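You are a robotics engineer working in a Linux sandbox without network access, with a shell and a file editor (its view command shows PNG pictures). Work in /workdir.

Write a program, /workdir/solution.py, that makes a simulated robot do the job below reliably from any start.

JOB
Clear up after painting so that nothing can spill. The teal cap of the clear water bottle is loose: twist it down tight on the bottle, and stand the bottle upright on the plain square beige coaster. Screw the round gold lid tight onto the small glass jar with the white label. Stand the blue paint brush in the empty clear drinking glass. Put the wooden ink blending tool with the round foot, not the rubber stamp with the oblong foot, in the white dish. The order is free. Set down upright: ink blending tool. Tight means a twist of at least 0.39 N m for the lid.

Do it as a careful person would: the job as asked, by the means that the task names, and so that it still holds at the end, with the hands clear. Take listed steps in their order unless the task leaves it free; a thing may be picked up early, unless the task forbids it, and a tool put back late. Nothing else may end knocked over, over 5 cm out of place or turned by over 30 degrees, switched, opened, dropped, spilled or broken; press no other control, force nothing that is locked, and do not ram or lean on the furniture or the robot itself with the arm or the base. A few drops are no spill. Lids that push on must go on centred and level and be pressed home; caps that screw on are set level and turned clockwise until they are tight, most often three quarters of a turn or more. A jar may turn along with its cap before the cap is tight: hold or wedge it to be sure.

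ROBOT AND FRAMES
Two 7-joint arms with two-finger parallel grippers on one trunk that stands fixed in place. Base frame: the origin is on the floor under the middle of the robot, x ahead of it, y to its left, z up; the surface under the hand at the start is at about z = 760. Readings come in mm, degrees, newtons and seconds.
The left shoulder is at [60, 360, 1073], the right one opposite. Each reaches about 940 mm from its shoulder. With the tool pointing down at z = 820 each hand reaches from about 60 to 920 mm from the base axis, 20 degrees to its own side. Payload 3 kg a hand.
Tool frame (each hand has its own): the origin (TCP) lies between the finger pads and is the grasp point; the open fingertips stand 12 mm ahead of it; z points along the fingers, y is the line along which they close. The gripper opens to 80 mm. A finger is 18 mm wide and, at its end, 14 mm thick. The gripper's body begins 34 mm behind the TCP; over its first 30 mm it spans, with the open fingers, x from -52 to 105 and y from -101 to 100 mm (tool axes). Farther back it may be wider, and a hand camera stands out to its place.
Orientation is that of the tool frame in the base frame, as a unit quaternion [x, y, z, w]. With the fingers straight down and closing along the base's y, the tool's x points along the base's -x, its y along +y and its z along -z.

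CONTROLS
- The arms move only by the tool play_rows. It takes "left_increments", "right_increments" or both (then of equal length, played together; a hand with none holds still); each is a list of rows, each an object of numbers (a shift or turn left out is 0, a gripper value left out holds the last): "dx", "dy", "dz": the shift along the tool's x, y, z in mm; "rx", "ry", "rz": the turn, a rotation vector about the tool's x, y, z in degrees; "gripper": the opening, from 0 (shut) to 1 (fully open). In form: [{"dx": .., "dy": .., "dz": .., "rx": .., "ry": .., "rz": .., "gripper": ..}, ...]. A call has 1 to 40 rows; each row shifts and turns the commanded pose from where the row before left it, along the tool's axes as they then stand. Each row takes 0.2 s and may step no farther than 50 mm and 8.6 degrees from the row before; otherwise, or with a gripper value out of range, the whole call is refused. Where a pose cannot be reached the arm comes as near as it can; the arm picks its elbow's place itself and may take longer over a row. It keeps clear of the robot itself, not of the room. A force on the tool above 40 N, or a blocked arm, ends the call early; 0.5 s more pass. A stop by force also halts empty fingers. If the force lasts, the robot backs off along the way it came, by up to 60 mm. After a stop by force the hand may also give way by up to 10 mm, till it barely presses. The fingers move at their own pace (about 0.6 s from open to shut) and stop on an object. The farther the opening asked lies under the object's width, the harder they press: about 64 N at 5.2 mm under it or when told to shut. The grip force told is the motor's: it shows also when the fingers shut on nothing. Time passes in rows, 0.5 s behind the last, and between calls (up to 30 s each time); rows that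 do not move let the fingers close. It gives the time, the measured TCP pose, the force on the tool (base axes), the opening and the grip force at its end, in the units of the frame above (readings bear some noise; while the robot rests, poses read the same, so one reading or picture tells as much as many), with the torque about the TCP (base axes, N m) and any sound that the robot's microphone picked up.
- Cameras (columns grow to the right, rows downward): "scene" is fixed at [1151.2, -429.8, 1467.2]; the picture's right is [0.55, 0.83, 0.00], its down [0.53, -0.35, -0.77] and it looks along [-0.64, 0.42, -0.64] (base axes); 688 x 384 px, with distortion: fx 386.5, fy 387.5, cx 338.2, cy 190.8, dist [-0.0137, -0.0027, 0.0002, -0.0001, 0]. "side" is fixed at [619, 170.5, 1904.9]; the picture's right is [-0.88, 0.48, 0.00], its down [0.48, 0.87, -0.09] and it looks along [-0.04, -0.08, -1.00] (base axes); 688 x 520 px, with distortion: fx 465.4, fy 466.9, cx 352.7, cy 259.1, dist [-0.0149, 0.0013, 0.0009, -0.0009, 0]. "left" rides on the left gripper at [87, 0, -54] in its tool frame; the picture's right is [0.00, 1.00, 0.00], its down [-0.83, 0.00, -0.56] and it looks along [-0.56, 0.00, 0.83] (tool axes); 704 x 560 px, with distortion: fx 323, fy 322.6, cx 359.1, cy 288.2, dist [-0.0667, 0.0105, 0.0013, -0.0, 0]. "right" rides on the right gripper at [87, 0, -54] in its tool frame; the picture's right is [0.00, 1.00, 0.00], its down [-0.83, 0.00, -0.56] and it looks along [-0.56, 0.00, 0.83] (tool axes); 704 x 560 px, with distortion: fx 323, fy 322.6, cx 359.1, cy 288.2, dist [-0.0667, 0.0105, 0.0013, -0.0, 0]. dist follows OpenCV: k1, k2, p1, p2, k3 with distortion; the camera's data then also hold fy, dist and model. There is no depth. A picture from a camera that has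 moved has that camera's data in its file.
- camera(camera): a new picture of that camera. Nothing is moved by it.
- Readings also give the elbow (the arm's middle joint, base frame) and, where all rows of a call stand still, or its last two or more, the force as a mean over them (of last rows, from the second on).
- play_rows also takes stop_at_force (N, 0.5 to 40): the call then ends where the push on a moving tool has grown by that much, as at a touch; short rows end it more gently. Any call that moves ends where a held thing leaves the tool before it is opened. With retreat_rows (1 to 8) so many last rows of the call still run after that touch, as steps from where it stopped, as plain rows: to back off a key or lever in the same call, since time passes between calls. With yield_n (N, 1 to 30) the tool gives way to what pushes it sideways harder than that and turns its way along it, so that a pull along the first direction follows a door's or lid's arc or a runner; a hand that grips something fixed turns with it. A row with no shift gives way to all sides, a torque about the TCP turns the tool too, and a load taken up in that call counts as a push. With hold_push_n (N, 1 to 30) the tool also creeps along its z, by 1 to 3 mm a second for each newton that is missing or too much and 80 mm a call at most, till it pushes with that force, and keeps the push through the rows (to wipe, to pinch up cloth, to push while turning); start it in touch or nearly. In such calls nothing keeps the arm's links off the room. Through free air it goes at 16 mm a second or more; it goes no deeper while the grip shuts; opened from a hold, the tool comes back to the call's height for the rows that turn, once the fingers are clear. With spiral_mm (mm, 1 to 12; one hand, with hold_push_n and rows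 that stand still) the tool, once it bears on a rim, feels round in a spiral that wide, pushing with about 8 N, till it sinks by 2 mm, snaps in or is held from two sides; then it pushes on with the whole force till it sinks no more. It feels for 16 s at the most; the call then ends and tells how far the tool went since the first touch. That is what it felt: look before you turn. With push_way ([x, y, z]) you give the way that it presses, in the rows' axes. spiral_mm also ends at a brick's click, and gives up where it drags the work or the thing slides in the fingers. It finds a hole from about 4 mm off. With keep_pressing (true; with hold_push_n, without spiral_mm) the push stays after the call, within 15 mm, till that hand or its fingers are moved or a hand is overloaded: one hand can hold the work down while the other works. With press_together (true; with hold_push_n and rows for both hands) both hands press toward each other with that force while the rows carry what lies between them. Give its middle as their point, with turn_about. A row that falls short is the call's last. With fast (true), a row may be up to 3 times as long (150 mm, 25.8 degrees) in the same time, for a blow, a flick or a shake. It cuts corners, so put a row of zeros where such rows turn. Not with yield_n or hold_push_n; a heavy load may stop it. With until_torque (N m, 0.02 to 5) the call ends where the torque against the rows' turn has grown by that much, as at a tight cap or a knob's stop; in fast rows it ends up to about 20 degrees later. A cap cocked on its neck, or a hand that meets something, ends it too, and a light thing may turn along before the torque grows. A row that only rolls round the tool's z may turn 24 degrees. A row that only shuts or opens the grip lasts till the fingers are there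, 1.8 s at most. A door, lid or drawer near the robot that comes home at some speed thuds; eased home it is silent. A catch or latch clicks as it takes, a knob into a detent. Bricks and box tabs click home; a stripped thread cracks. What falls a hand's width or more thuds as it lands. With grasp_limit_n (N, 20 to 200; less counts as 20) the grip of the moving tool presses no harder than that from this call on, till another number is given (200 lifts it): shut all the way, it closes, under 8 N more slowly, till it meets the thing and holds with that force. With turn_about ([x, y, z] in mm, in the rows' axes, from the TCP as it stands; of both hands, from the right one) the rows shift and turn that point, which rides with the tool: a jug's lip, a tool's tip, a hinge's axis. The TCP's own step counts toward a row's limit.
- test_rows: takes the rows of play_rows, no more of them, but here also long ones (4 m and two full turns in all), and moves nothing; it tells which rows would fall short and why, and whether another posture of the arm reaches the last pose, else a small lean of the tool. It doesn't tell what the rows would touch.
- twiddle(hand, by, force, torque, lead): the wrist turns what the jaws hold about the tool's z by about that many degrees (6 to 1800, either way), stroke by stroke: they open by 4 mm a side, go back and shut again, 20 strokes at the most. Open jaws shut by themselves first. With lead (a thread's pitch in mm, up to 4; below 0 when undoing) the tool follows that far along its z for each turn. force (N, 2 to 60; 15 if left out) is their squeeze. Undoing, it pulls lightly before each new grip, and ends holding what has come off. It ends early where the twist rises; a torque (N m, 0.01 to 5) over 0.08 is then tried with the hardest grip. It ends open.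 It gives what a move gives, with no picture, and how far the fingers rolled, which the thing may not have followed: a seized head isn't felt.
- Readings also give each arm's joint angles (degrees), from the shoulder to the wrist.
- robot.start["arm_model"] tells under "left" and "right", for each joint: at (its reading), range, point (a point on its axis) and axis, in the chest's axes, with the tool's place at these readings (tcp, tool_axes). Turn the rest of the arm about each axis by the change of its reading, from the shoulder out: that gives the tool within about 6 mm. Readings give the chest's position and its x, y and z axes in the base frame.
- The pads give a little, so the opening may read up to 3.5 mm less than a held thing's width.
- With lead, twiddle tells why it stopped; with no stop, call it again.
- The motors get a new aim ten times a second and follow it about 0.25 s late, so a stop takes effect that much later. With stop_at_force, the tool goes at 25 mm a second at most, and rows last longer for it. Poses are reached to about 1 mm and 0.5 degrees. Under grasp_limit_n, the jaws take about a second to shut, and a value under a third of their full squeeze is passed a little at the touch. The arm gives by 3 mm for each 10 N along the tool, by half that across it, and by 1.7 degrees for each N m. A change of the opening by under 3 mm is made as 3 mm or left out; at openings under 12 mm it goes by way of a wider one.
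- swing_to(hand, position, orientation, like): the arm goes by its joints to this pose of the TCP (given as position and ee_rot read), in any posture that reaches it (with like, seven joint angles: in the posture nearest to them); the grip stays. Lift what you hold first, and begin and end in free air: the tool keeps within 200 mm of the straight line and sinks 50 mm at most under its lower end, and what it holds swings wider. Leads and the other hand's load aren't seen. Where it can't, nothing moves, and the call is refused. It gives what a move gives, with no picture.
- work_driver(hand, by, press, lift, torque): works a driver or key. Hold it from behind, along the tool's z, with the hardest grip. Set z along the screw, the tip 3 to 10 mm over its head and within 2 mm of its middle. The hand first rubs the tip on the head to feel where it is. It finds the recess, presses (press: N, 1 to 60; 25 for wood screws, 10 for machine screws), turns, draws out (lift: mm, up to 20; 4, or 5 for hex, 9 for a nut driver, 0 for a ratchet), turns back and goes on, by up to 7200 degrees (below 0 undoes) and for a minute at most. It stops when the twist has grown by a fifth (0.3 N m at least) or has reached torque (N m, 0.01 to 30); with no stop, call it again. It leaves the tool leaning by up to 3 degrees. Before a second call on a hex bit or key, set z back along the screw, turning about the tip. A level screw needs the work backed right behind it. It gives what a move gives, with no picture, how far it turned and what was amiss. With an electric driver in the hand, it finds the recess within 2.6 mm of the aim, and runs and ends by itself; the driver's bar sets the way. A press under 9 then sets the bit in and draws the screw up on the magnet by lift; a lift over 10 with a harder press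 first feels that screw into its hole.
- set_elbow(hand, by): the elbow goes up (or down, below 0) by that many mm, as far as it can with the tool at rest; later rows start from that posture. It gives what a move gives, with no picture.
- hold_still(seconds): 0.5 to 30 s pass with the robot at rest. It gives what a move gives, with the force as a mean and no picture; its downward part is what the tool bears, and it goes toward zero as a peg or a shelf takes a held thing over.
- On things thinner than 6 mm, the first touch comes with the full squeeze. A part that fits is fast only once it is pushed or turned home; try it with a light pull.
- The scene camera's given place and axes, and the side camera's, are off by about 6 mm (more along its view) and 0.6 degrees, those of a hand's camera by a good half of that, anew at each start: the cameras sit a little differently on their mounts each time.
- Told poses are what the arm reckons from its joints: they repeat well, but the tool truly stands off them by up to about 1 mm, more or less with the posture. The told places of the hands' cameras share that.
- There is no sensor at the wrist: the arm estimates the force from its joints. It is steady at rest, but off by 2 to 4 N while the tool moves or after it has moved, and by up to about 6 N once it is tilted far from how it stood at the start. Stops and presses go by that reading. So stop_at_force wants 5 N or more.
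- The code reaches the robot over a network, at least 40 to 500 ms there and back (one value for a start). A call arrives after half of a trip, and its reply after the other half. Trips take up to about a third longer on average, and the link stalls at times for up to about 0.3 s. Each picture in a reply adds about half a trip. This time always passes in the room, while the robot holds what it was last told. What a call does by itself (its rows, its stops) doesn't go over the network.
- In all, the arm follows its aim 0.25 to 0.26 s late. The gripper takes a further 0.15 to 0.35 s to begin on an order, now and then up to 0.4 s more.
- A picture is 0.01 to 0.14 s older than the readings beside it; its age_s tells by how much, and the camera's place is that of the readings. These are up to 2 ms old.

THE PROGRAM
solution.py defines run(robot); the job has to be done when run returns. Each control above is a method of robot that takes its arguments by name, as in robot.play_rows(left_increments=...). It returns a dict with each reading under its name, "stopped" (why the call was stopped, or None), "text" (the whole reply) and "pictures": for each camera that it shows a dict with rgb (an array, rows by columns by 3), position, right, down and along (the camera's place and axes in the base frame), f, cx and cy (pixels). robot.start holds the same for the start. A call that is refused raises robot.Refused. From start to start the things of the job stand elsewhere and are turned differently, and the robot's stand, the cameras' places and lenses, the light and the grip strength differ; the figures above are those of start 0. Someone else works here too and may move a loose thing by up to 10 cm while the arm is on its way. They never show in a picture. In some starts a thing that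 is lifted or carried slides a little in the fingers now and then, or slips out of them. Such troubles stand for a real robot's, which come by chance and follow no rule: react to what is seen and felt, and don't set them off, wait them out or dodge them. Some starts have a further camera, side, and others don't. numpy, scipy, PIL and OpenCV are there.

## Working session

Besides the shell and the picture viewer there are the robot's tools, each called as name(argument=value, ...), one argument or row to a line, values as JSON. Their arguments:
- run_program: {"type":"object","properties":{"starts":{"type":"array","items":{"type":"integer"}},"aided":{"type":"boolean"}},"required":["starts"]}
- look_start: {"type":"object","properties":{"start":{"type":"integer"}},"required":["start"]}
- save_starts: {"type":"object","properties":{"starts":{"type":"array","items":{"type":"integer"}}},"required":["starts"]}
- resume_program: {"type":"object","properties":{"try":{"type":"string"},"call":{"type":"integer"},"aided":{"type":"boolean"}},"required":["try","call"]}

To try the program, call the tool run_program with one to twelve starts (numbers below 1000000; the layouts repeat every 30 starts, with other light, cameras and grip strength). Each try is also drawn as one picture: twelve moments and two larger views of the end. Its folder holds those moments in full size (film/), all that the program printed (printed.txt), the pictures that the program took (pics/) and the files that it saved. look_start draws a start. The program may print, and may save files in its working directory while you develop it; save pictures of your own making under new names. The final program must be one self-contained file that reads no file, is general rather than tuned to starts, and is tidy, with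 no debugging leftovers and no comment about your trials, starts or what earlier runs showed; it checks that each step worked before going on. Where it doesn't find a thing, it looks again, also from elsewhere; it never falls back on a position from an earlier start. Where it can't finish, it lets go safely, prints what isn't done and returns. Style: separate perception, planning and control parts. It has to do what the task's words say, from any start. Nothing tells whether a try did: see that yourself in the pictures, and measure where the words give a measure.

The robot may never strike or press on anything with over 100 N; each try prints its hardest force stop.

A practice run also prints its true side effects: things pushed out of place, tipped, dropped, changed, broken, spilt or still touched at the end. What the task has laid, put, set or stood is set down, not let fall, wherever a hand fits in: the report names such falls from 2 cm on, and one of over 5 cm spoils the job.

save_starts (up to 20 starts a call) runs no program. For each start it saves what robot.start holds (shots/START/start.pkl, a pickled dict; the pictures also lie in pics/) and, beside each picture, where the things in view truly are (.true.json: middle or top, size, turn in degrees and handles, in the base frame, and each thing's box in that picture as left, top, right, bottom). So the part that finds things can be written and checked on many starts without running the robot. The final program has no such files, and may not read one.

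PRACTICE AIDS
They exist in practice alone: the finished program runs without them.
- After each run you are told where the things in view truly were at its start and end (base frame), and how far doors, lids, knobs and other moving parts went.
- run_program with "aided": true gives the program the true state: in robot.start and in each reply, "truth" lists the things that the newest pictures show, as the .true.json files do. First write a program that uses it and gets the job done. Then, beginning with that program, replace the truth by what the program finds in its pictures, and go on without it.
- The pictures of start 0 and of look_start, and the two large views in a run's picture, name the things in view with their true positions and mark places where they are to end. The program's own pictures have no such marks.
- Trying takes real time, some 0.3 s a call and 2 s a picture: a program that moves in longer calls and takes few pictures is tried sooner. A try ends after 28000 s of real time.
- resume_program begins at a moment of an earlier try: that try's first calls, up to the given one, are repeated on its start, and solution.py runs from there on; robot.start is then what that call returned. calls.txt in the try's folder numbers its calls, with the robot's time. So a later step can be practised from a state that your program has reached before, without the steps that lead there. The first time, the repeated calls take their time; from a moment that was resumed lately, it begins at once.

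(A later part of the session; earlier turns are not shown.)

```bash
cd /workdir && ls -la . src dev && cat src/a_head.py && cat src/b_perception.py
```

```text
.:
total 44
drwxr-xr-x  8 agent agent 4096 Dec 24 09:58 .
drwxr-xr-x 22 root  root  4096 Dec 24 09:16 ..
drwxr-xr-x  2 agent agent 4096 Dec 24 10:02 dev
drwxr-xr-x  2 agent agent 4096 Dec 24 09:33 pics
drwxr-xr-x 17 agent agent 4096 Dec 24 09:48 runs
drwxr-xr-x 42 agent agent 4096 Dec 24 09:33 shots
-rw-r--r--  1 agent agent 5429 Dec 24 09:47 solution.py
drwxr-xr-x  2 agent agent 4096 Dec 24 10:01 src
drwxr-xr-x  3 agent agent 4096 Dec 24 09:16 start0

dev:
total 36
drwxr-xr-x 2 agent agent 4096 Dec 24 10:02 .
drwxr-xr-x 8 agent agent 4096 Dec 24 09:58 ..
-rw-r--r-- 1 agent agent 2141 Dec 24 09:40 base.py
-rw-r--r-- 1 agent agent 1085 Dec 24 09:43 cam.py
-rw-r--r-- 1 agent agent 2151 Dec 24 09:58 ev.py
-rw-r--r-- 1 agent agent 1983 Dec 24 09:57 fing.py
-rw-r--r-- 1 agent agent  761 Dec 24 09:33 mont.py
-rw-r--r-- 1 agent agent 2050 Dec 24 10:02 sim.py
-rw-r--r-- 1 agent agent  371 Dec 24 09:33 tr.py

src:
total 56
drwxr-xr-x 2 agent agent  4096 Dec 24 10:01 .
drwxr-xr-x 8 agent agent  4096 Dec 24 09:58 ..
-rw-r--r-- 1 agent agent  1192 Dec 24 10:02 a_head.py
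-rw-r--r-- 1 agent agent 19859 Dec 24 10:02 b_perception.py
-rw-r--r-- 1 agent agent 20571 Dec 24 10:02 c_planning.py
"""Clear up after painting, with two arms.

The program has three parts. Perception finds the things in the pictures of the
hand cameras. Planning picks hands, grasps and ways that the arms reach and that
keep clear of everything else. Control carries the plans out and checks each step.
Lengths are in mm, angles in degrees, places in the base frame.
"""
import copy
import itertools
from collections import namedtuple

import cv2
import numpy as np
from scipy import ndimage
from scipy.spatial.transform import Rotation

TABLE = 760.0
UP = np.array([0.0, 0.0, 1.0])
HANDS = ("left", "right")
OTHER = {"left": "right", "right": "left"}


def heading(angle):
    """Level unit vector(s) at the given angle(s) from the base's x."""
    angle = np.radians(angle)
    return np.stack([np.cos(angle), np.sin(angle), np.zeros_like(angle)], -1)


def unit(vector):
    return vector / np.linalg.norm(vector, axis=-1, keepdims=True)


def apart(a, b):
    """Level distance between two places."""
    return float(np.hypot(a[0] - b[0], a[1] - b[1]))


def combinations(*values):
    """Every combination of the values, one to a row."""
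    return np.array(list(itertools.product(*values)), float)


# ======================================================================================
# Perception
# ======================================================================================

Sighting = namedtuple("Sighting", "x y yaw score")

# A cue is a contrast that a thing shows along a line of points (in its own frame).
# "step": the channel is higher inside; "edge": it differs; "ridge": it peaks on the line.
Cue = namedtuple("Cue", "form channel contrast points normals weight width", defaults=(1.0, 0.0))

# Where `mark` lights up over `patch`, seen at `height`, the cues of the thing are tried.
Look = namedtuple("Look", "mark height patch yaws cues least")

AREA = ((330.0, 930.0), (-640.0, 720.0))
MAP_CELL = 4.0

# Outline of a black finger pad as its hand's camera sees it (tool frame, y from the pad's face).
PAD = np.array([(6.4, -0.1, 12), (6.4, 10.8, 12), (7.5, 9.9, -3.8), (-8.5, 8.4, -4.9),
                (-8.5, 0.1, -4.8), (-8.5, 0.2, 1.4), (-8.5, 1.9, 4.1), (-8.5, 0, 6.7),
                (-7.7, 0.5, 12), (-2.4, -0.1, 12), (0.5, 1.1, 12), (3.4, -0.1, 12)])


def ramp(values, low, high):
    return np.clip((values - low) / (high - low), 0.0, 1.0)


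def mean_seen(values, axis, prior=0.0):
    """Mean over what was seen (not NaN); `prior` zeros are counted in."""
    count = np.isfinite(values).sum(axis)
    return np.nansum(values, axis) / np.maximum(count + prior, 1e-6)


class View:
    """One picture of a hand camera, with the tool's pose and opening at that time."""

    def __init__(self, picture, tcp, axes, opening):
        self.picture, self.tcp, self.axes, self.opening = picture, tcp, axes, opening
        self.eye = np.array(picture["position"], float)
        self.frame = np.array([picture["right"], picture["down"], picture["along"]], float)
        log = np.log(cv2.GaussianBlur(picture["rgb"].astype(np.float32), (0, 0), 0.7) + 5.0)
        self.raw = {"light": log.mean(-1), "red": log[..., 0] - log[..., 1],
                    "blue": log[..., 2] - log[..., 1]}
        self.channels = dict(self.raw)

    def pixels(self, points):
        """Columns and rows of points; far outside the picture where they are not in sight."""
        cam = self.picture
        x, y, z = np.moveaxis(((points - self.eye) @ self.frame.T).astype(np.float32), -1, 0)
        ahead = z > 5.0
        x, y = x / np.where(ahead, z, 1e4), y / np.where(ahead, z, 1e4)
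        k1, k2, p1, p2, k3 = (float(k) for k in cam.get("dist", np.zeros(5)))
        r2 = x * x + y * y
        radial = 1 + r2 * (k1 + r2 * (k2 + r2 * k3))
        u = cam["cx"] + cam["f"] * (x * radial + 2 * p1 * x * y + p2 * (r2 + 2 * x * x))
        v = cam["cy"] + cam.get("fy", cam["f"]) * (y * radial + p1 * (r2 + 2 * y * y) + 2 * p2 * x * y)
        return np.where(ahead, u, -1e4).clip(-1e4, 1e4), np.where(ahead, v, -1e4).clip(-1e4, 1e4)

    def sample(self, channel, points):
        """The channel at the points; NaN where they are hidden or out of the picture."""
        u, v = (a.reshape(-1, a.shape[-1]).astype(np.float32) for a in self.pixels(points))
        values = cv2.remap(self.channels[channel], u, v, cv2.INTER_LINEAR,
                           borderMode=cv2.BORDER_CONSTANT, borderValue=np.nan)
        return values.reshape(points.shape[:-1])

    def develop(self, mount, table_colour, load=()):
        """Correct the camera's place and colour cast; blank out the hand and its load.

        `load` lists convex point sets in the tool frame.
        """
        self.eye = np.array(self.picture["position"], float) + self.axes @ mount
        light = self.raw["light"]
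        red, blue = self.raw["red"] - table_colour[0], self.raw["blue"] - table_colour[1]
        lit = ramp(light + np.maximum(np.abs(red), np.abs(blue)) / 2, 2.7, 3.2)
        smooth = cv2.GaussianBlur(light, (0, 0), 1.0)
        slope = np.hypot(*np.gradient(smooth))
        groove = cv2.morphologyEx(light, cv2.MORPH_BLACKHAT, np.ones((9, 9), np.uint8))
        crest = cv2.morphologyEx(light, cv2.MORPH_TOPHAT, np.ones((13, 13), np.uint8))
        self.channels = {
            "light": light, "dark": -light, "red": red, "blue": blue,
            "teal": ramp(-red, 0.3, 1.1) * ramp(blue, -0.2, 0.0) * lit,
            "gold": ramp(-blue, 0.1, 1.0) * ramp(red, -0.2, 0.0) * lit,
            "warm": ramp(red - 0.3 * blue, 0.0, 0.5) * ramp(-blue, -0.1, 0.05) * lit,
            "navy": ramp(blue - red, 0.3, 0.8) * ramp(blue, 0.4, 0.6),
            "groove": ramp(groove, 0.06, 0.3) * lit,
            "crest": ramp(crest, 0.06, 0.3) * lit,
            "bare": (np.abs(red - 0.04) < 0.16) & (np.abs(blue + 0.15) < 0.28) & (light > 3.4) & (slope < 0.06),
            "bulky": (np.abs(red) > 0.55) | (blue < -0.6) | (light < 3.2),
            "border": ramp(slope, 0.015, 0.06),
        }
        hidden = self._hand_mask(load)
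        self.channels = {name: np.where(hidden, np.nan, channel).astype(np.float32)
                         for name, channel in self.channels.items()}
        return self

    def over(self, support):
        """The same view, for things that stand on a support of this height."""
        view = copy.copy(self)
        view.eye = self.eye - support * UP
        return view

    def _hand_mask(self, load):
        half = self.opening / 2
        finger = np.vstack([combinations((-11, 10), (half - 2, half + 17), (13, -7)),
                            combinations((-13, 13), (half, half + 29), (-22, -34))])
        palm = combinations((-20, 21), np.linspace(-100, 100, 9), (-33,))
        mask = np.zeros(self.raw["light"].shape, np.uint8)
        for part in (finger, finger * (1, -1, 1), palm, *load):
            corners = np.stack(self.pixels(self.tcp + part @ self.axes.T), -1)
            corners = corners[corners[:, 0] > -1e4]
            if len(corners) > 2:
                cv2.fillConvexPoly(mask, cv2.convexHull(corners.astype(np.int32)), 1)
        return mask > 0


def climb(score, start, steps, rounds):
    """Coarse-to-fine grid search; `score` gets the trials and the present share of the steps."""
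    best = np.array(start, float)
    pattern = combinations(*[np.arange(-2, 3) * step if step else (0,) for step in steps])
    for level in range(rounds):
        trials = best + pattern / 2 ** level
        best = trials[np.argmax(score(trials, 0.5 ** level))]
    return best


def camera_mount(views):
    """How far a hand's camera sits from its told place (tool frame), from its own finger pads."""
    shares = np.linspace(0.15, 0.85, 4)[:, None, None]
    sides = np.roll(PAD, -1, 0) - PAD
    weights = np.tile(np.linalg.norm(sides, axis=1), len(shares))

    def score(shifts, share):
        total = 0.0
        for view, mirror in itertools.product(views, ((1, 1, 1), (1, -1, 1))):
            points = PAD + shares * sides + (0, view.opening / 2, 0)
            outward = unit(np.cross(sides, points - (view.eye - view.tcp) @ view.axes))
            light = []
            for way in (1, -1):
                probes = ((points + way * max(3 * share, 0.5) * outward) * mirror).reshape(-1, 3)
                light.append(view.sample("light", view.tcp + (probes - shifts[:, None]) @ view.axes.T))
            total = total + np.nan_to_num(np.tanh((np.exp(light[0]) - np.exp(light[1])) / 60)) @ weights
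        return total

    coarse = combinations(*[np.arange(-12, 13, 2)] * 3)
    return climb(lambda shifts, share: score(shifts, share / 2),
                 coarse[np.argmax(score(coarse, 0.6))], (1, 1, 1), 5)


def level_grid(bounds, cell, height):
    xs, ys = (np.arange(low, high, cell) for low, high in bounds)
    return np.stack(np.broadcast_arrays(xs[:, None], ys[None], TABLE + height), -1)


def table_colour(views):
    """The table's red and blue shares in one camera's pictures."""
    grid = level_grid(((480, 760), (-550, 600)), 8, 0)
    return [float(np.nanmedian([view.sample(channel, grid) for view in views]))
            for channel in ("red", "blue")]


def circle(radius, height, count=48):
    normals = heading(np.arange(count) * 360 / count)
    return normals * radius + UP * height, normals


def oblong(length, width, height, corner=4.0):
    """The four sides of a level rectangle, each as points and outward normals."""
    sides = []
    for angle, reach, span in ((0, length, width), (90, width, length),
                               (180, length, width), (270, width, length)):
        along = np.linspace(corner - span / 2, span / 2 - corner, 12)[:, None]
        normals = np.tile(heading(angle), (12, 1))
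        sides.append((normals * reach / 2 + along * heading(angle + 90) + UP * height, normals))
    return sides


def silhouette(profile, eye):
    """Outline of a turned shape, given as (height, radius) pairs, as seen from the eye."""
    known = np.array(profile, float)
    heights = np.linspace(known[0, 0], known[-1, 0], int(np.ptp(known[:, 0]) / 3) + 2)
    radii = np.interp(heights, *known.T)
    points, normals = (np.vstack(part) for part in zip(*map(circle, radii, heights)))
    rays = points - eye
    crossings = eye[:2] + rays[:, None, :2] * ((heights - eye[2]) / rays[:, 2:])[..., None]
    outer = (np.linalg.norm(crossings, axis=-1) > radii - 0.05).all(1)
    return points[outer], normals[outer]


def stroke(start, end, height, count):
    """A line along a thing's own x, with normals across it."""
    points = np.linspace((start, 0, height), (end, 0, height), count)
    return points, np.tile(heading(90), (count, 1))


def disc_patch(radius):
    points = combinations(*[np.arange(-radius, radius + 1, 2)] * 2)
    return points[np.hypot(*points.T) <= radius]


def box_patch(length, width):
    return combinations(np.arange(-length / 2, length / 2 + 1, 2), np.arange(-width / 2, width / 2 + 1, 2))


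def frame_patch(length, width):
    points = box_patch(length, width)
    return points[(np.abs(points) > (length / 2 - 1.5, width / 2 - 1.5)).any(1)]


TOOL_PROFILE = ((9, 17), (16, 17), (20, 9), (44, 8), (52, 10.5), (62, 11), (70, 6))


def bottle_cues(eye):
    return [Cue("step", "teal", 0.5, *silhouette(((151, 16), (172, 16)), eye))]


def lid_cues(eye):
    return [Cue("step", "gold", 0.5, *silhouette(((0, 23.5), (14.5, 23.5)), eye))]


def closed_jar_cues(eye):
    return [Cue("step", "gold", 0.5, *silhouette(((70, 23.8), (91.5, 23.5)), eye))]


def jar_cues(eye):
    return [Cue("ridge", "warm", 0.4, *circle(22.3, 70), width=2.0)]


def tool_cues(eye):
    return [Cue("step", "warm", 0.4, *silhouette(TOOL_PROFILE, eye))]


def stamp_cues(eye):
    return ([Cue("step", "warm", 0.4, *side) for side in oblong(52, 32, 14)]
            + [Cue("step", "red", 0.2, *silhouette(((44, 11), (53, 15), (63, 10)), eye), weight=2.0)])


def glass_cues(eye):
    return [Cue("ridge", "dark", 0.2, *circle(34.3, 99.5, 72), width=1.0)]


def coaster_cues(eye):
    return [Cue("edge", "light", 0.15, *side) for side in oblong(90, 90, 4)]


def dish_cues(eye):
    rim = oblong(127, 92, 32, 14)
    wall = [np.vstack(part) for part in zip(*oblong(130, 95, 30, 14))]
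    return ([Cue("ridge", "light", 0.15, *side, width=1.5) for side in rim]
            + [Cue("step", "dark", 0.4, points - 2 * normals, normals) for points, normals in rim]
            + [Cue("step", "blue", 0.15, *wall, weight=2.0, width=4.0)])


def brush_cues(eye):
    """The brush lies along its own x, the bristles toward +x."""
    ends = np.array([[-100.0, 0, 3], [50.0, 0, 5]]), heading([180.0, 0.0])
    return [Cue("ridge", "blue", 0.4, *stroke(-92, 46, 4, 24), weight=5.0, width=4.5),
            Cue("ridge", "dark", 0.8, *stroke(-92, 46, 4, 24), weight=3.0, width=3.0),
            Cue("ridge", "red", 0.12, *stroke(81, 92, 4, 5), width=4.5),
            Cue("step", "dark", 0.6, *ends, weight=2.0, width=0.5)]


LOOKS = {
    "bottle": Look("teal", 168, disc_patch(14), (0,), bottle_cues, 0.45),
    "lid": Look("gold", 12, disc_patch(22), (0,), lid_cues, 0.5),
    "closed jar": Look("gold", 88, disc_patch(22), (0,), closed_jar_cues, 0.5),
    "jar": Look("warm", 70, circle(22.3, 0)[0][:, :2], (0,), jar_cues, 0.4),
    "tool": Look("warm", 55, disc_patch(8), (0,), tool_cues, 0.4),
    "stamp": Look("warm", 14, box_patch(48, 28), range(0, 180, 15), stamp_cues, 0.3),
    "glass": Look("groove", 99.5, circle(34.3, 0, 120)[0][:, :2], (0,), glass_cues, 0.3),
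    "coaster": Look("border", 4, frame_patch(90, 90), range(0, 90, 5), coaster_cues, 0.55),
    "dish": Look("crest", 32, frame_patch(127, 92), range(0, 180, 4), dish_cues, 0.4),
    "brush": Look("navy", 4, stroke(-96, 46, 0, 72)[0][:, :2], range(0, 360, 3), brush_cues, 0.42),
}


def placed(points, poses):
    """A thing's own points at each pose (x, y, yaw) on the table."""
    forward, leftward = heading(poses[:, 2])[:, None], heading(poses[:, 2] + 90)[:, None]
    origins = poses[:, None] * (1, 1, 0) + UP * TABLE
    return origins + points[:, :1] * forward + points[:, 1:2] * leftward + points[:, 2:] * UP


def cue_response(view, cue, place, reach):
    """How well each point of a cue shows, up to 1; `place` takes own points into the room."""
    inner, outer = (view.sample(cue.channel, place(cue.points + way * (reach + cue.width) * cue.normals))
                    for way in (-1, 1))
    if cue.form == "step":
        return np.tanh((inner - outer) / cue.contrast)
    middle = view.sample(cue.channel, place(cue.points))
    if cue.form == "ridge":
        return np.tanh((middle - np.maximum(inner, outer)) / cue.contrast).clip(-0.2)
    deeper = view.sample(cue.channel, place(cue.points - (reach + 8) * cue.normals))
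    change = np.maximum(np.abs(inner - outer), inner - middle)
    return np.tanh(change / cue.contrast) * np.exp(-np.abs(inner - deeper) / cue.contrast / 2)


def fit(look, views, guess):
    """The pose near the guess at which the thing's cues show best in all views."""
    foot = np.array([guess[0], guess[1], TABLE])
    own = np.array([heading(guess[2]), heading(guess[2] + 90), UP])
    middle = foot + UP * look.height
    around = middle + circle(30, 0, 8)[0]
    seen = [(view, look.cues(own @ (view.eye - foot)), np.linalg.norm(view.eye - middle) / view.picture["f"])
            for view in views if np.isfinite(view.sample("light", around)).any()]
    seen = sorted(seen, key=lambda entry: entry[2])[:4]
    if not seen:
        return Sighting(*guess, 0.0)

    def score(poses, share):
        sums, shown = 0.0, 0.0
        for view, cues, pixel in seen:
            responses = [cue_response(view, cue, lambda points: placed(points, poses), max(4 * share, 1.5 * pixel))
                         for cue in cues]
            nearness = (seen[0][2] / pixel) ** 2
            sums = sums + nearness * np.array([np.nan_to_num(r).mean(1) for r in responses])
            shown = shown + nearness * np.array([np.isfinite(r).mean(1) for r in responses])
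        weights = np.array([cue.weight for cue in seen[0][1]])
        worst = np.where(shown > 0.4, sums / np.maximum(shown, 0.4), 0.7).min(0)
        mean = weights @ sums / np.maximum(weights @ shown, 0.55 * weights.sum())
        return 0.75 * mean + 0.25 * np.minimum(worst, mean)

    steps = (2.5, 2.5, 0 if len(look.yaws) == 1 else look.yaws[1] / 3)
    best = climb(score, climb(score, guess, steps, 1), steps, 5)
    return Sighting(*best, float(score(best[None], 0.4)[0]))


def guesses(look, views, bounds, count):
    """The poses within the bounds at which the thing's mark covers its patch best."""
    cell, half = 2.0, int(np.linalg.norm(look.patch, axis=1).max() / 2) + 2
    grid = level_grid([(low - half * cell, high + half * cell) for low, high in bounds], cell, look.height)
    marks = mean_seen(np.array([view.sample(look.mark, grid) for view in views]), 0, 0.5).astype(np.float32)
    covers = []
    for yaw in look.yaws:
        cells = np.rint(placed(np.pad(look.patch, ((0, 0), (0, 1))), np.array([[0, 0, yaw]]))[0, :, :2] / cell)
        kernel = np.zeros((2 * half + 1,) * 2, np.float32)
        kernel[tuple(cells.astype(int).T + half)] = 1
        kernel /= kernel.sum()
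        if look.mark in ("border", "groove", "crest"):
            hollow = np.zeros_like(kernel)
            hollow[tuple(np.rint(0.75 * cells).astype(int).T + half)] = 1
            kernel -= 0.7 * hollow / hollow.sum()
        covers.append(cv2.filter2D(marks, -1, kernel)[half:-half, half:-half])
    cover, turn = np.max(covers, 0), np.argmax(covers, 0)
    cover = cv2.GaussianBlur(cover, (0, 0), 0.8)
    grid = grid[half:-half, half:-half]
    found = []
    for _ in range(count):
        i, j = np.unravel_index(np.argmax(cover), cover.shape)
        if cover[i, j] < 0.06:
            break
        found.append((grid[i, j, 0], grid[i, j, 1], look.yaws[turn[i, j]]))
        cover[max(i - 7, 0):i + 8, max(j - 7, 0):j + 8] = 0
    return found


def sightings(kind, views, near=None, within=130.0):
    """Places where a thing of this kind may be, the likeliest first."""
    look = LOOKS[kind]
    bounds = AREA if near is None else [(near[axis] - within, near[axis] + within) for axis in (0, 1)]
    poses = guesses(look, views, bounds, 8)
    if kind == "brush":
        poses = poses[:4] + [(*((x, y) - 50 * heading(yaw)[:2]), yaw + 180) for x, y, yaw in poses[:4]]
    fits = [fit(look, views, guess) for guess in poses]
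    return sorted(fits, key=lambda sighting: -sighting.score)


def find(kind, views, near=None, within=130.0, away_from=()):
    """The best sighting that is good enough and not at one of the given places, or None."""
    for sighting in sightings(kind, views, near, within):
        if sighting.score >= LOOKS[kind].least and all(apart(sighting, place) > 28 for place in away_from):
            return sighting
    return None


def brush_stands_in(glass, views):
    """Whether a blue handle runs from the floor of the glass out over its rim."""
    middle = np.array([glass.x, glass.y, TABLE])
    feet = middle + np.vstack([circle(radius, 11, count)[0] for radius, count in ((0, 1), (12, 8), (24, 16))])
    ways = unit(middle + circle(29, 100, 48)[0][:, None] - feet)
    lines = (feet[:, None] + ways[:, :, None] * np.linspace(50, 145, 16)[:, None]).reshape(-1, 16, 3)
    shown = []
    for view in sorted(views, key=lambda view: apart(view.eye, glass))[:3]:
        across = unit(np.cross(ways.reshape(-1, 1, 3), lines - view.eye))
        cue = Cue("ridge", "blue", 0.4, lines, across, width=4.0)
        shown.append(np.nan_to_num(cue_response(view, cue, lambda points: points, 4.0)).mean(1))
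    return np.mean(shown, 0).max() > 0.3


def find_all(views):
    """Sightings of all the things that the views show."""
    found = {}
    for kind in ("bottle", "glass", "dish", "coaster", "brush", "closed jar"):
        found[kind] = find(kind, views)
    if found["closed jar"] is None:
        found["jar"], found["lid"] = find("jar", views), find("lid", views)
    gold = [found[kind] for kind in ("closed jar", "jar", "lid") if found.get(kind)]
    found["stamp"] = find("stamp", views, away_from=gold)
    found["tool"] = find("tool", views, away_from=gold + [found["stamp"]] * bool(found["stamp"]))
    if found["glass"] and brush_stands_in(found["glass"], views):
        found["brush"], found["standing brush"] = None, found["glass"]
    return {kind: sighting for kind, sighting in found.items() if sighting}


def table_map(views):
    """Over a grid on the table: where it is bare, where covered, and where by something bulky."""
    grid = level_grid(AREA, MAP_CELL, 0)
    bare = np.any([view.sample("bare", grid) > 0.5 for view in views], 0)
    bare = ndimage.binary_opening(ndimage.median_filter(bare, 3), iterations=2)
    covered = ndimage.binary_opening(np.maximum.accumulate(bare, axis=0) & ~bare, iterations=2)
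    bulky = mean_seen(np.array([view.sample("bulky", grid + 15 * UP) for view in views]), 0) > 0.6
    return grid, bare, covered, ndimage.binary_opening(covered & bulky)
```

```bash
cd /workdir && cat src/c_planning.py
```

```text
# ======================================================================================
# Planning
#
# A pose of a hand is (x, y, z, turn, lean). The hand's camera stands out toward the
# heading `turn`; the fingers point down, swung by `lean` toward that heading.
# ======================================================================================

SAFE_Z = 1010.0
HOVER = 62.0
GOOD_GAP = 22.0
LEAST_GAP = 4.0


def tool_axes(poses):
    """Rotation matrices whose columns are the tool's x, y and z."""
    poses = np.asarray(poses, float)
    side, lean = heading(poses[..., 3]), np.radians(poses[..., 4:5])
    x, z = np.cos(lean) * side + np.sin(lean) * UP, np.sin(lean) * side - np.cos(lean) * UP
    return np.stack([x, np.cross(z, x), z], -1)


def shifted(poses, by=(0.0, 0.0, 0.0), turn=0.0, lean=0.0):
    poses = np.array(poses, float)
    poses[..., :3] += by
    poses[..., 3] += turn
    poses[..., 4] += lean
    return poses


def at_height(poses, z):
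    poses = np.array(poses, float)
    poses[..., 2] = z
    return poses


def backed_off(poses, distance):
    return shifted(poses, -distance * tool_axes(poses)[..., 2])


class Arm:
    """Kinematics of one arm, from the robot's own description."""

    def __init__(self, model, chest, chest_axes):
        chest, chest_axes = np.array(chest, float), np.array(chest_axes, float)
        self.rest = np.radians(model["at"])
        self.limits = np.radians(model["range"])
        self.points = chest + np.array(model["point"]) @ chest_axes
        self.axes = unit(np.array(model["axis"]) @ chest_axes)
        self.tcp = chest + np.array(model["tcp"]) @ chest_axes
        self.tool = (np.array(model["tool_axes"]) @ chest_axes).T
        self.rest_pose = np.array([*self.tcp, np.degrees(np.arctan2(self.tool[1, 0], self.tool[0, 0])) % 360, 0])

    def forward(self, joints):
        """Joint points, joint axes, TCP and tool axes for each row of joint angles (radians)."""
        turn, shift = np.tile(np.eye(3), (len(joints), 1, 1)), np.zeros((len(joints), 3))
        points, axes = [], []
        for point, axis, angle in zip(self.points, self.axes, (joints - self.rest).T):
            points.append(turn @ point + shift)
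            axes.append(turn @ axis)
            cross = np.cross(np.eye(3), axis)
            turn = turn @ (np.eye(3) + np.sin(angle)[:, None, None] * cross
                           + (1 - np.cos(angle))[:, None, None] * (cross @ cross))
            shift = points[-1] - turn @ point
        return np.stack(points, 1), np.stack(axes, 1), turn @ self.tcp + shift, turn @ self.tool

    def solve(self, poses):
        """Joint angles on going from rest to each pose, and whether it is reached with ease."""
        joints = np.tile(self.rest, (len(poses), 1))
        for share in (*np.linspace(0.1, 1, 10), 1, 1, 1, 1):
            aim = self.rest_pose + share * (poses - self.rest_pose)
            points, axes, tcp, tool = self.forward(joints)
            twist = np.cross(tool, tool_axes(aim), axis=1).sum(2) / 2
            error = np.hstack([(aim[:, :3] - tcp) / 400, twist])
            rates = np.concatenate([np.cross(axes, tcp[:, None] - points) / 400, axes], 2)
            step = rates @ np.linalg.solve(rates.transpose(0, 2, 1) @ rates + 1e-3 * np.eye(6), error[..., None])
            joints = joints + step[..., 0].clip(-0.6, 0.6)
        room = np.minimum(joints - self.limits[:, 0], self.limits[:, 1] - joints).min(1)
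        stretch = np.linalg.norm(points[:, 4] - points[:, 0], axis=1)
        return joints, (np.linalg.norm(error, axis=1) < 0.004) & (room > np.radians(3)) & (stretch < 703)


# Things as upright prisms: half length, half width, rounding, height.
SOLIDS = {
    "bottle": ((0, 0, 28, 127), (0, 0, 22, 142), (0, 0, 16, 178)),
    "lid": ((0, 0, 23.5, 15),),
    "jar": ((0, 0, 28, 66), (0, 0, 24, 88)),
    "closed jar": ((0, 0, 28, 66), (0, 0, 24, 94)),
    "tool": ((0, 0, 17, 27), (0, 0, 11, 77)),
    "stamp": ((26, 16, 0, 20), (0, 0, 15, 64)),
    "glass": ((0, 0, 36, 100),),
    "coaster": ((45, 45, 0, 4),),
    "dish": ((55, 37.5, 10, 32),),
    "brush": ((96, 0, 4.5, 9),),
    "standing brush": ((0, 0, 80, 205),),
}
BULKY_HEIGHT, COVERED_HEIGHT = 32.0, 65.0
SUPPORT = {None: 0.0, "coaster": 4.0, "dish": 7.0, "glass": 9.0, "jar": 79.5}

# How a thing is taken from above: TCP over its foot, its width there, the opening
# to come with, the squeeze, the leans that may be used, and the radius of its foot.
Grip = namedtuple("Grip", "height width opening force leans foot")
GRIPS = {
    "bottle": Grip(168.0, 32.0, 56.0, 60.0, (0, -15, 15, -30, 30), 28.0),
    "lid": Grip(15.5, 47.0, 66.0, 45.0, (0,), 23.5),
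    "closed jar": Grip(90.0, 47.0, 66.0, 50.0, (0, -15, 15, -30, 30), 28.0),
    "jar": Grip(86.0, 42.0, 66.0, 30.0, (0, -15, 15, -30, 30), 28.0),
    "tool": Grip(58.0, 21.0, 46.0, 30.0, (0, -15, 15, -30, 30), 17.0),
    "brush": Grip(14.0, 8.0, 28.0, 30.0, (0,), 4.5),
}


def balls(xs, ys, zs, radius):
    return combinations(xs, ys, zs, (radius,))


# The hand as balls (x, y, z, radius) in the tool frame.
HAND_BALLS = np.vstack([
    balls((-9, 9), np.linspace(-92, 92, 12), (-44,), 10), balls((0,), np.linspace(-80, 80, 9), (-62, -84), 24),
    balls((-47,), (-10, 10), (-51, -75), 8), balls((-38,), (0,), (-63,), 17),
    balls((93,), (0,), (-67,), 22), balls((45, 62), (0,), (-86,), 10),
    balls((0,), (0,), (-137,), 49), balls((0,), (-78, 78), (-125,), 22)])


def finger_balls(opening):
    sides = np.array([-1, 1])
    return np.vstack([balls((-4, 4), sides * (opening / 2 + 7), (5,), 8),
                      balls((0,), sides * (opening / 2 + 9), (-8,), 10),
                      balls((0,), sides * (opening / 2 + 15), (-24,), 13)])


def outside(points, sighting, solid):
    """Level distance of points from a thing's prism."""
    own = (points[..., :2] - sighting[:2]) @ heading([sighting.yaw, sighting.yaw + 90])[:, :2].T
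    return np.linalg.norm(np.maximum(np.abs(own) - solid[:2], 0), axis=-1) - solid[2]


def best_of(poses, gaps, costs=0.0):
    """The pose with the most room for the least cost, and its merit."""
    merits = np.where(gaps >= LEAST_GAP, np.minimum(gaps, GOOD_GAP) - costs, -np.inf)
    return poses[np.argmax(merits)], float(merits.max())


class Scene:
    """What stands where on the table, and how much room that leaves the arms."""

    def __init__(self, arms, things, grid, bare, covered, bulky):
        self.arms, self.things = arms, things
        own = np.zeros_like(bare)
        for name, sighting in things.items():
            own |= outside(grid, sighting, SOLIDS[name][0]) < 14
        table = ndimage.binary_closing(np.maximum.accumulate(bare, axis=0), np.ones((1, 45)))
        self.distances = {name: ndimage.distance_transform_edt(~np.pad(mask, 1, constant_values=True)) * MAP_CELL
                          for name, mask in (("taken", ~(bare | own & table)), ("covered", covered & ~own),
                                             ("bulky", bulky & ~own))}

    def distance_to(self, name, points):
        cells = np.rint((points[..., :2] - (AREA[0][0], AREA[1][0])) / MAP_CELL).astype(int) + 1
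        cells = np.clip(cells, 0, np.array(self.distances[name].shape) - 1)
        return self.distances[name][cells[..., 0], cells[..., 1]]

    def room_at(self, points, ignore=()):
        """Radius of bare table around each point."""
        room = self.distance_to("taken", points)
        for name, sighting in self.things.items():
            if name not in ignore:
                room = np.minimum(room, outside(points, sighting, SOLIDS[name][0]))
        return room

    def free_spots(self, radius, ignore=()):
        spots = level_grid(AREA, 30.0, 0).reshape(-1, 3)
        return spots[self.room_at(spots, ignore) > radius]

    def _body(self, hand, poses, own):
        """Balls of the wrist, the hand and `own` at each pose; which are the wrist's; what is in reach."""
        arm = self.arms[hand]
        joints, reached = arm.solve(poses)
        points, axes, tcp, tool = arm.forward(joints)
        wrist, inward = points[:, 5], -np.sign(arm.points[0, 1] * arm.axes[5, 1])
        to_elbow = unit(points[:, 3] - wrist)
        links = np.stack([tcp - 190 * tool[..., 2], tcp - 240 * tool[..., 2], wrist, wrist + 70 * to_elbow,
                          wrist + 150 * to_elbow, wrist + 85 * inward * axes[:, 5]], 1)
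        own = np.vstack([HAND_BALLS, own])
        centres = np.concatenate([links, poses[:, None, :3] + own[:, :3] @ tool_axes(poses).transpose(0, 2, 1)], 1)
        radii = np.concatenate([(53, 53, 58, 60, 64, 48), own[:, 3]])
        rigid = links.shape[1] + len(HAND_BALLS)
        reached &= (centres[:, :rigid, 2] - radii[:rigid]).min(1) > TABLE + 3
        reached &= (centres[..., 0] + radii).max(1) < AREA[0][1] + 15
        return centres, radii, np.arange(len(radii)) < links.shape[1], reached

    def _obstacles(self, centres, of_wrist, ignore):
        """Level distance of the centres from each obstacle, with the obstacle's top."""
        yield self.distance_to("bulky", centres), TABLE + BULKY_HEIGHT
        yield np.where(of_wrist, self.distance_to("covered", centres), np.inf), TABLE + COVERED_HEIGHT
        for name, sighting in self.things.items():
            if name not in ignore:
                for solid in SOLIDS[name]:
                    yield outside(centres, sighting, solid).clip(0), TABLE + solid[3]

    def gaps(self, hand, poses, opening, ignore=()):
        """Least distance of the arm from any obstacle at each pose; -inf out of reach."""
        centres, radii, of_wrist, reached = self._body(hand, poses, finger_balls(opening))
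        reached &= self.arms[hand].solve(at_height(poses, np.maximum(poses[:, 2], SAFE_Z)))[1]
        least = np.min([(np.hypot(aside, (centres[..., 2] - top).clip(0)) - radii).min(1)
                        for aside, top in self._obstacles(centres, of_wrist, ignore)], 0)
        return np.where(reached, least, -np.inf)

    def low_way(self, hand, start, end, name, underside):
        """Poses that carry a thing from over `start` to over `end`, no higher than need be."""
        margin, count = 18.0, 36
        level = min(start[2], end[2])
        start, end = at_height(start, level), at_height(end, level)
        share = np.linspace(0, 1, count)[:, None]
        detours = np.pad(combinations(*[np.arange(-200, 201, 50)] * 2), ((0, 0), (0, 3)))
        ways = start + share * (end - start) + np.sin(np.pi * share) * detours[:, None]
        own = np.vstack([finger_balls(GRIPS[name].width), np.pad(underside, ((0, 0), (0, 1)))])
        centres, radii, of_wrist, reached = self._body(hand, ways.reshape(-1, 5), own)
        lows = centres[..., 2] - radii
        lifts = [np.where(aside < radii + margin, top + margin - lows, 0).max(1)
                 for aside, top in self._obstacles(centres, of_wrist, (name,))]
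        lift = np.max(lifts + [TABLE + margin - lows.min(1)], 0).reshape(len(ways), count)
        ways[..., 2] += ndimage.maximum_filter1d(lift, 5, axis=1)
        off_table = (self.distance_to("taken", ways) == 0) * 60
        steps = np.linalg.norm(np.gradient(ways[..., :2], axis=1), axis=-1) + 2
        costs = (steps * (25 + ways[..., 2] - level + off_table)).sum(1)
        return ways[np.argmin(costs + 1e7 * (~reached).reshape(len(ways), count).sum(1))]


TURNS = np.arange(-60.0, 421.0, 10.0)


def ring_of_poses(place, height, lean):
    return combinations((place[0],), (place[1],), (TABLE + height,), TURNS, (lean,))


def plan_pose(scene, hand, name, place, support, lean, near_turn=180.0):
    """The best pose in which a hand holds a round thing that stands at a place, and its merit."""
    poses = ring_of_poses(place, support + GRIPS[name].height, lean)
    gaps = scene.gaps(hand, poses, GRIPS[name].opening, (name,))
    return best_of(poses, gaps, np.abs(poses[:, 3] - near_turn) / 60 + abs(lean) / 10)


def plan_transfer(scene, name, place, support=0.0, standing_on=0.0):
    """The hand and grasp that take a round thing to a place, or None."""
    options = []
    for hand, lean in itertools.product(HANDS, GRIPS[name].leans):
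        grasp, merit = plan_pose(scene, hand, name, scene.things[name], standing_on, lean)
        if np.isfinite(merit):
            options.append((merit + plan_pose(scene, hand, name, place, support, lean, grasp[3])[1], hand, grasp))
    merit, *plan = max(options, key=lambda option: option[0], default=(-np.inf,))
    return plan if np.isfinite(merit) else None


def plan_relay(scene, name, radius):
    """A roomy spot that both arms reach, or None."""
    spots = scene.free_spots(radius, (name,))
    for arm in scene.arms.values():
        poses = np.hstack([at_height(spots, TABLE + 60), np.tile((180, 0), (len(spots), 1))])
        spots = spots[arm.solve(poses)[1]]
    return spots[np.argmax(scene.room_at(spots, (name,)))] if len(spots) else None


def plan_roll(scene, hand, name, place, height):
    """The longest clockwise roll of an upright hand over a cap: its first pose and its angle."""
    poses = ring_of_poses(place, height, 0)
    runs, count = ndimage.label(scene.gaps(hand, poses, GRIPS[name].opening, (name, "jar")) > 9)
    if not count:
        return None, 0.0
    run = poses[runs == np.argmax(np.bincount(runs)[1:]) + 1]
    spare = max(len(run) - 25, 0) // 2
    return run[-1 - spare], float(run[-1 - spare, 3] - run[0, 3])


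def plan_lid(scene):
    """The hand and grasp that take the lid to the jar and can roll it on, or None."""
    options = []
    for hand in HANDS:
        grasp, merit = plan_pose(scene, hand, "lid", scene.things["lid"], 0.0, 0.0, 220.0)
        angle = plan_roll(scene, hand, "lid", scene.things["jar"], SUPPORT["jar"] + GRIPS["lid"].height)[1]
        if np.isfinite(merit) and angle >= 70:
            reach = apart(scene.things["jar"], scene.arms[hand].points[0])
            options.append((merit + min(angle, 240) / 20 - reach / 100, hand, grasp))
    return max(options, key=lambda option: option[0])[1:] if options else None


# One hand holds the vessel from the side, its camera up. The other leans away from that
# camera and twists the cap between the turns `first` and `last`.
Hold = namedtuple("Hold", "holder pose first last merit")
HOLD_HEIGHTS = {"closed jar": (54.0,), "bottle": (75.0, 100.0)}
HOLD_LEAN, TWIST_LEAN, HOLD_SHORT, HOLD_APPROACH = 83.0, -30.0, 3.0, 42.0


def plan_holds(scene, name, places, support=0.0):
    """For each place, the best way to tighten the vessel there (its merit is -inf if there is none)."""
    places = np.asarray(places, float)[:, :2]
    best = [Hold(None, None, 0.0, 0.0, -np.inf)] * len(places)

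    def poses_at(height, turns, lean):
        poses = np.zeros((len(places), len(turns), 5))
        poses[..., :2], poses[..., 2:] = places[:, None], combinations((TABLE + support + height,), turns, (lean,))
        return poses

    def gaps(hand, poses, opening):
        return scene.gaps(hand, poses.reshape(-1, 5), opening, (name,)).reshape(poses.shape[:2])

    for holder, across in (("right", 90.0), ("left", 270.0)):
        turns = across + np.arange(-80, 81, 10)
        twist = gaps(OTHER[holder], poses_at(GRIPS[name].height, turns, TWIST_LEAN), GRIPS[name].opening)
        for height in HOLD_HEIGHTS[name]:
            poses = backed_off(poses_at(height, turns[3:-3], HOLD_LEAN), HOLD_SHORT)
            hold = np.minimum(gaps(holder, poses, 80), gaps(holder, backed_off(poses, HOLD_APPROACH), 80))
            for low, high in ((-3, 3), (-2, 2), (-3, 0), (0, 3)):
                stroke_gaps = [twist[:, 3 + step:len(turns) - 3 + step] for step in range(low, high + 1)]
                costs = np.abs(turns[3:-3] - across) / 15 + (6 - high + low)
                for index, room in enumerate(np.min(stroke_gaps + [hold], 0)):
                    pose, merit = best_of(poses[index], room - 4, costs)
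                    if merit > best[index].merit:
                        best[index] = Hold(holder, pose, pose[3] + 10 * high, pose[3] + 10 * low, merit)
    return best


def plan_workplace(scene, name):
    """The nearest spot to which a vessel can be taken and where both hands have room, or None."""
    spots = scene.free_spots(55.0, (name,))
    distances = np.linalg.norm(spots[:, :2] - scene.things[name][:2], axis=1)
    nearest = np.argsort(distances)[:140]
    merits = np.array([hold.merit for hold in plan_holds(scene, name, spots[nearest])]) - distances[nearest] / 25
    for index in np.argsort(-merits)[:8]:
        if np.isfinite(merits[index]) and plan_transfer(scene, name, spots[nearest[index]]):
            return spots[nearest[index]]
    return None


# The brush in the hand: the end of its handle and the way to its bristles (tool frame).
Brush = namedtuple("Brush", "tail way")
BRUSH_SLANT = 17.0


def brush_grasps(brush, offsets, leans):
    """Poses that pinch the lying brush; a lean over 0 tips the hand toward the bristles."""
    poses = []
    for offset, lean, half_turns in itertools.product(offsets, leans, range(-3, 4)):
        lean = lean if half_turns % 2 else -lean
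        pose = np.array([0, 0, 0, brush.yaw % 360 + 180 * half_turns, lean])
        tip = 12 * np.cos(np.radians(lean)) + 8.5 * np.sin(np.radians(abs(lean)))
        pose[:3] = (brush.x, brush.y, TABLE + tip + 1) + offset * heading(brush.yaw)
        poses.append(pose)
    return np.array([pose for pose in poses if TURNS[0] <= pose[3] <= TURNS[-1]])


def brush_in_hand(brush, pose):
    tail = np.array([brush.x, brush.y, TABLE + 4.3]) - 100 * heading(brush.yaw)
    return Brush((tail - pose[:3]) @ tool_axes(pose), heading(brush.yaw) @ tool_axes(pose))


def plan_standing(scene, hand, held):
    """The pose that stands the held brush in the glass, slanting away from the hand, and its merit."""
    side = np.sign(held.way[0])
    lean = np.degrees(np.arctan2(held.way[0], -held.way[2])) - side * BRUSH_SLANT
    poses = ring_of_poses(scene.things["glass"], SUPPORT["glass"], lean)
    poses[:, :3] -= 13 * side * heading(poses[:, 3]) + tool_axes(poses) @ held.tail
    gaps = np.minimum(*[scene.gaps(hand, option, 50.0, ("brush",)) for option in (poses, backed_off(poses, 30))])
    middle = poses[np.isfinite(gaps), 3].mean() if np.isfinite(gaps).any() else 0.0
    return best_of(poses, gaps, np.abs(poses[:, 3] - middle) / 40)


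def plan_brush(scene):
    """The hand and grasp that take the brush to the glass, or None."""
    options = []
    brush = scene.things["brush"]
    grasps = brush_grasps(brush, (25, 40, 62), (0, 15, 28))
    for hand in HANDS:
        for grasp, gap in zip(grasps, scene.gaps(hand, grasps, GRIPS["brush"].opening, ("brush",))):
            if gap >= LEAST_GAP:
                merit = min(gap, GOOD_GAP) + plan_standing(scene, hand, brush_in_hand(brush, grasp))[1]
                options.append((merit - abs(abs(grasp[4]) - 15) / 4 - apart(grasp, brush) / 8, hand, grasp))
    merit, *plan = max(options, key=lambda option: option[0], default=(-np.inf,))
    return plan if np.isfinite(merit) else None


def plan_brush_relay(scene):
    """A hand, a grasp and a pose that lay the brush where it can be taken to the glass, or None."""
    brush, opening = scene.things["brush"], GRIPS["brush"].opening
    grasps = brush_grasps(brush, (10, 35, -15, -40, 62, -65), (0,))
    spots = scene.free_spots(35.0, ("brush",))
    lays = np.array([(x, y, yaw) for x, y, _ in spots for yaw in brush.yaw + np.arange(-180, 181, 30)])
    room = scene.room_at(placed(stroke(-100, 100, 0, 9)[0], lays), ("brush",)).min(1)
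    costs = np.abs(lays[:, 1]) + np.abs(lays[:, 2] - brush.yaw) / 3 - 2 * room.clip(0, 70)
    lays = lays[room > 22][np.argsort(costs[room > 22])]
    for hand in sorted(HANDS, key=lambda hand: apart(scene.arms[hand].points[0], brush)):
        grasp, merit = best_of(grasps, scene.gaps(hand, grasps, opening, ("brush",)),
                               np.linalg.norm(grasps[:, :2] - brush[:2], axis=1) / 8 + np.abs(grasps[:, 3] - 180) / 60)
        if not np.isfinite(merit) or not len(lays):
            continue
        poses = np.tile(grasp, (len(lays), 1))
        poses[:, :2] = lays[:, :2] + (grasp[:2] - brush[:2]) @ heading(brush.yaw)[:2] * heading(lays[:, 2])[:, :2]
        poses[:, 3] += lays[:, 2] - brush.yaw
        for index in np.flatnonzero(scene.gaps(hand, poses, opening, ("brush",)) > 15)[:60]:
            trial = copy.copy(scene)
            trial.things = dict(scene.things, brush=Sighting(*lays[index], 1.0))
            if plan_brush(trial):
                return hand, grasp, poses[index]
    return None
```

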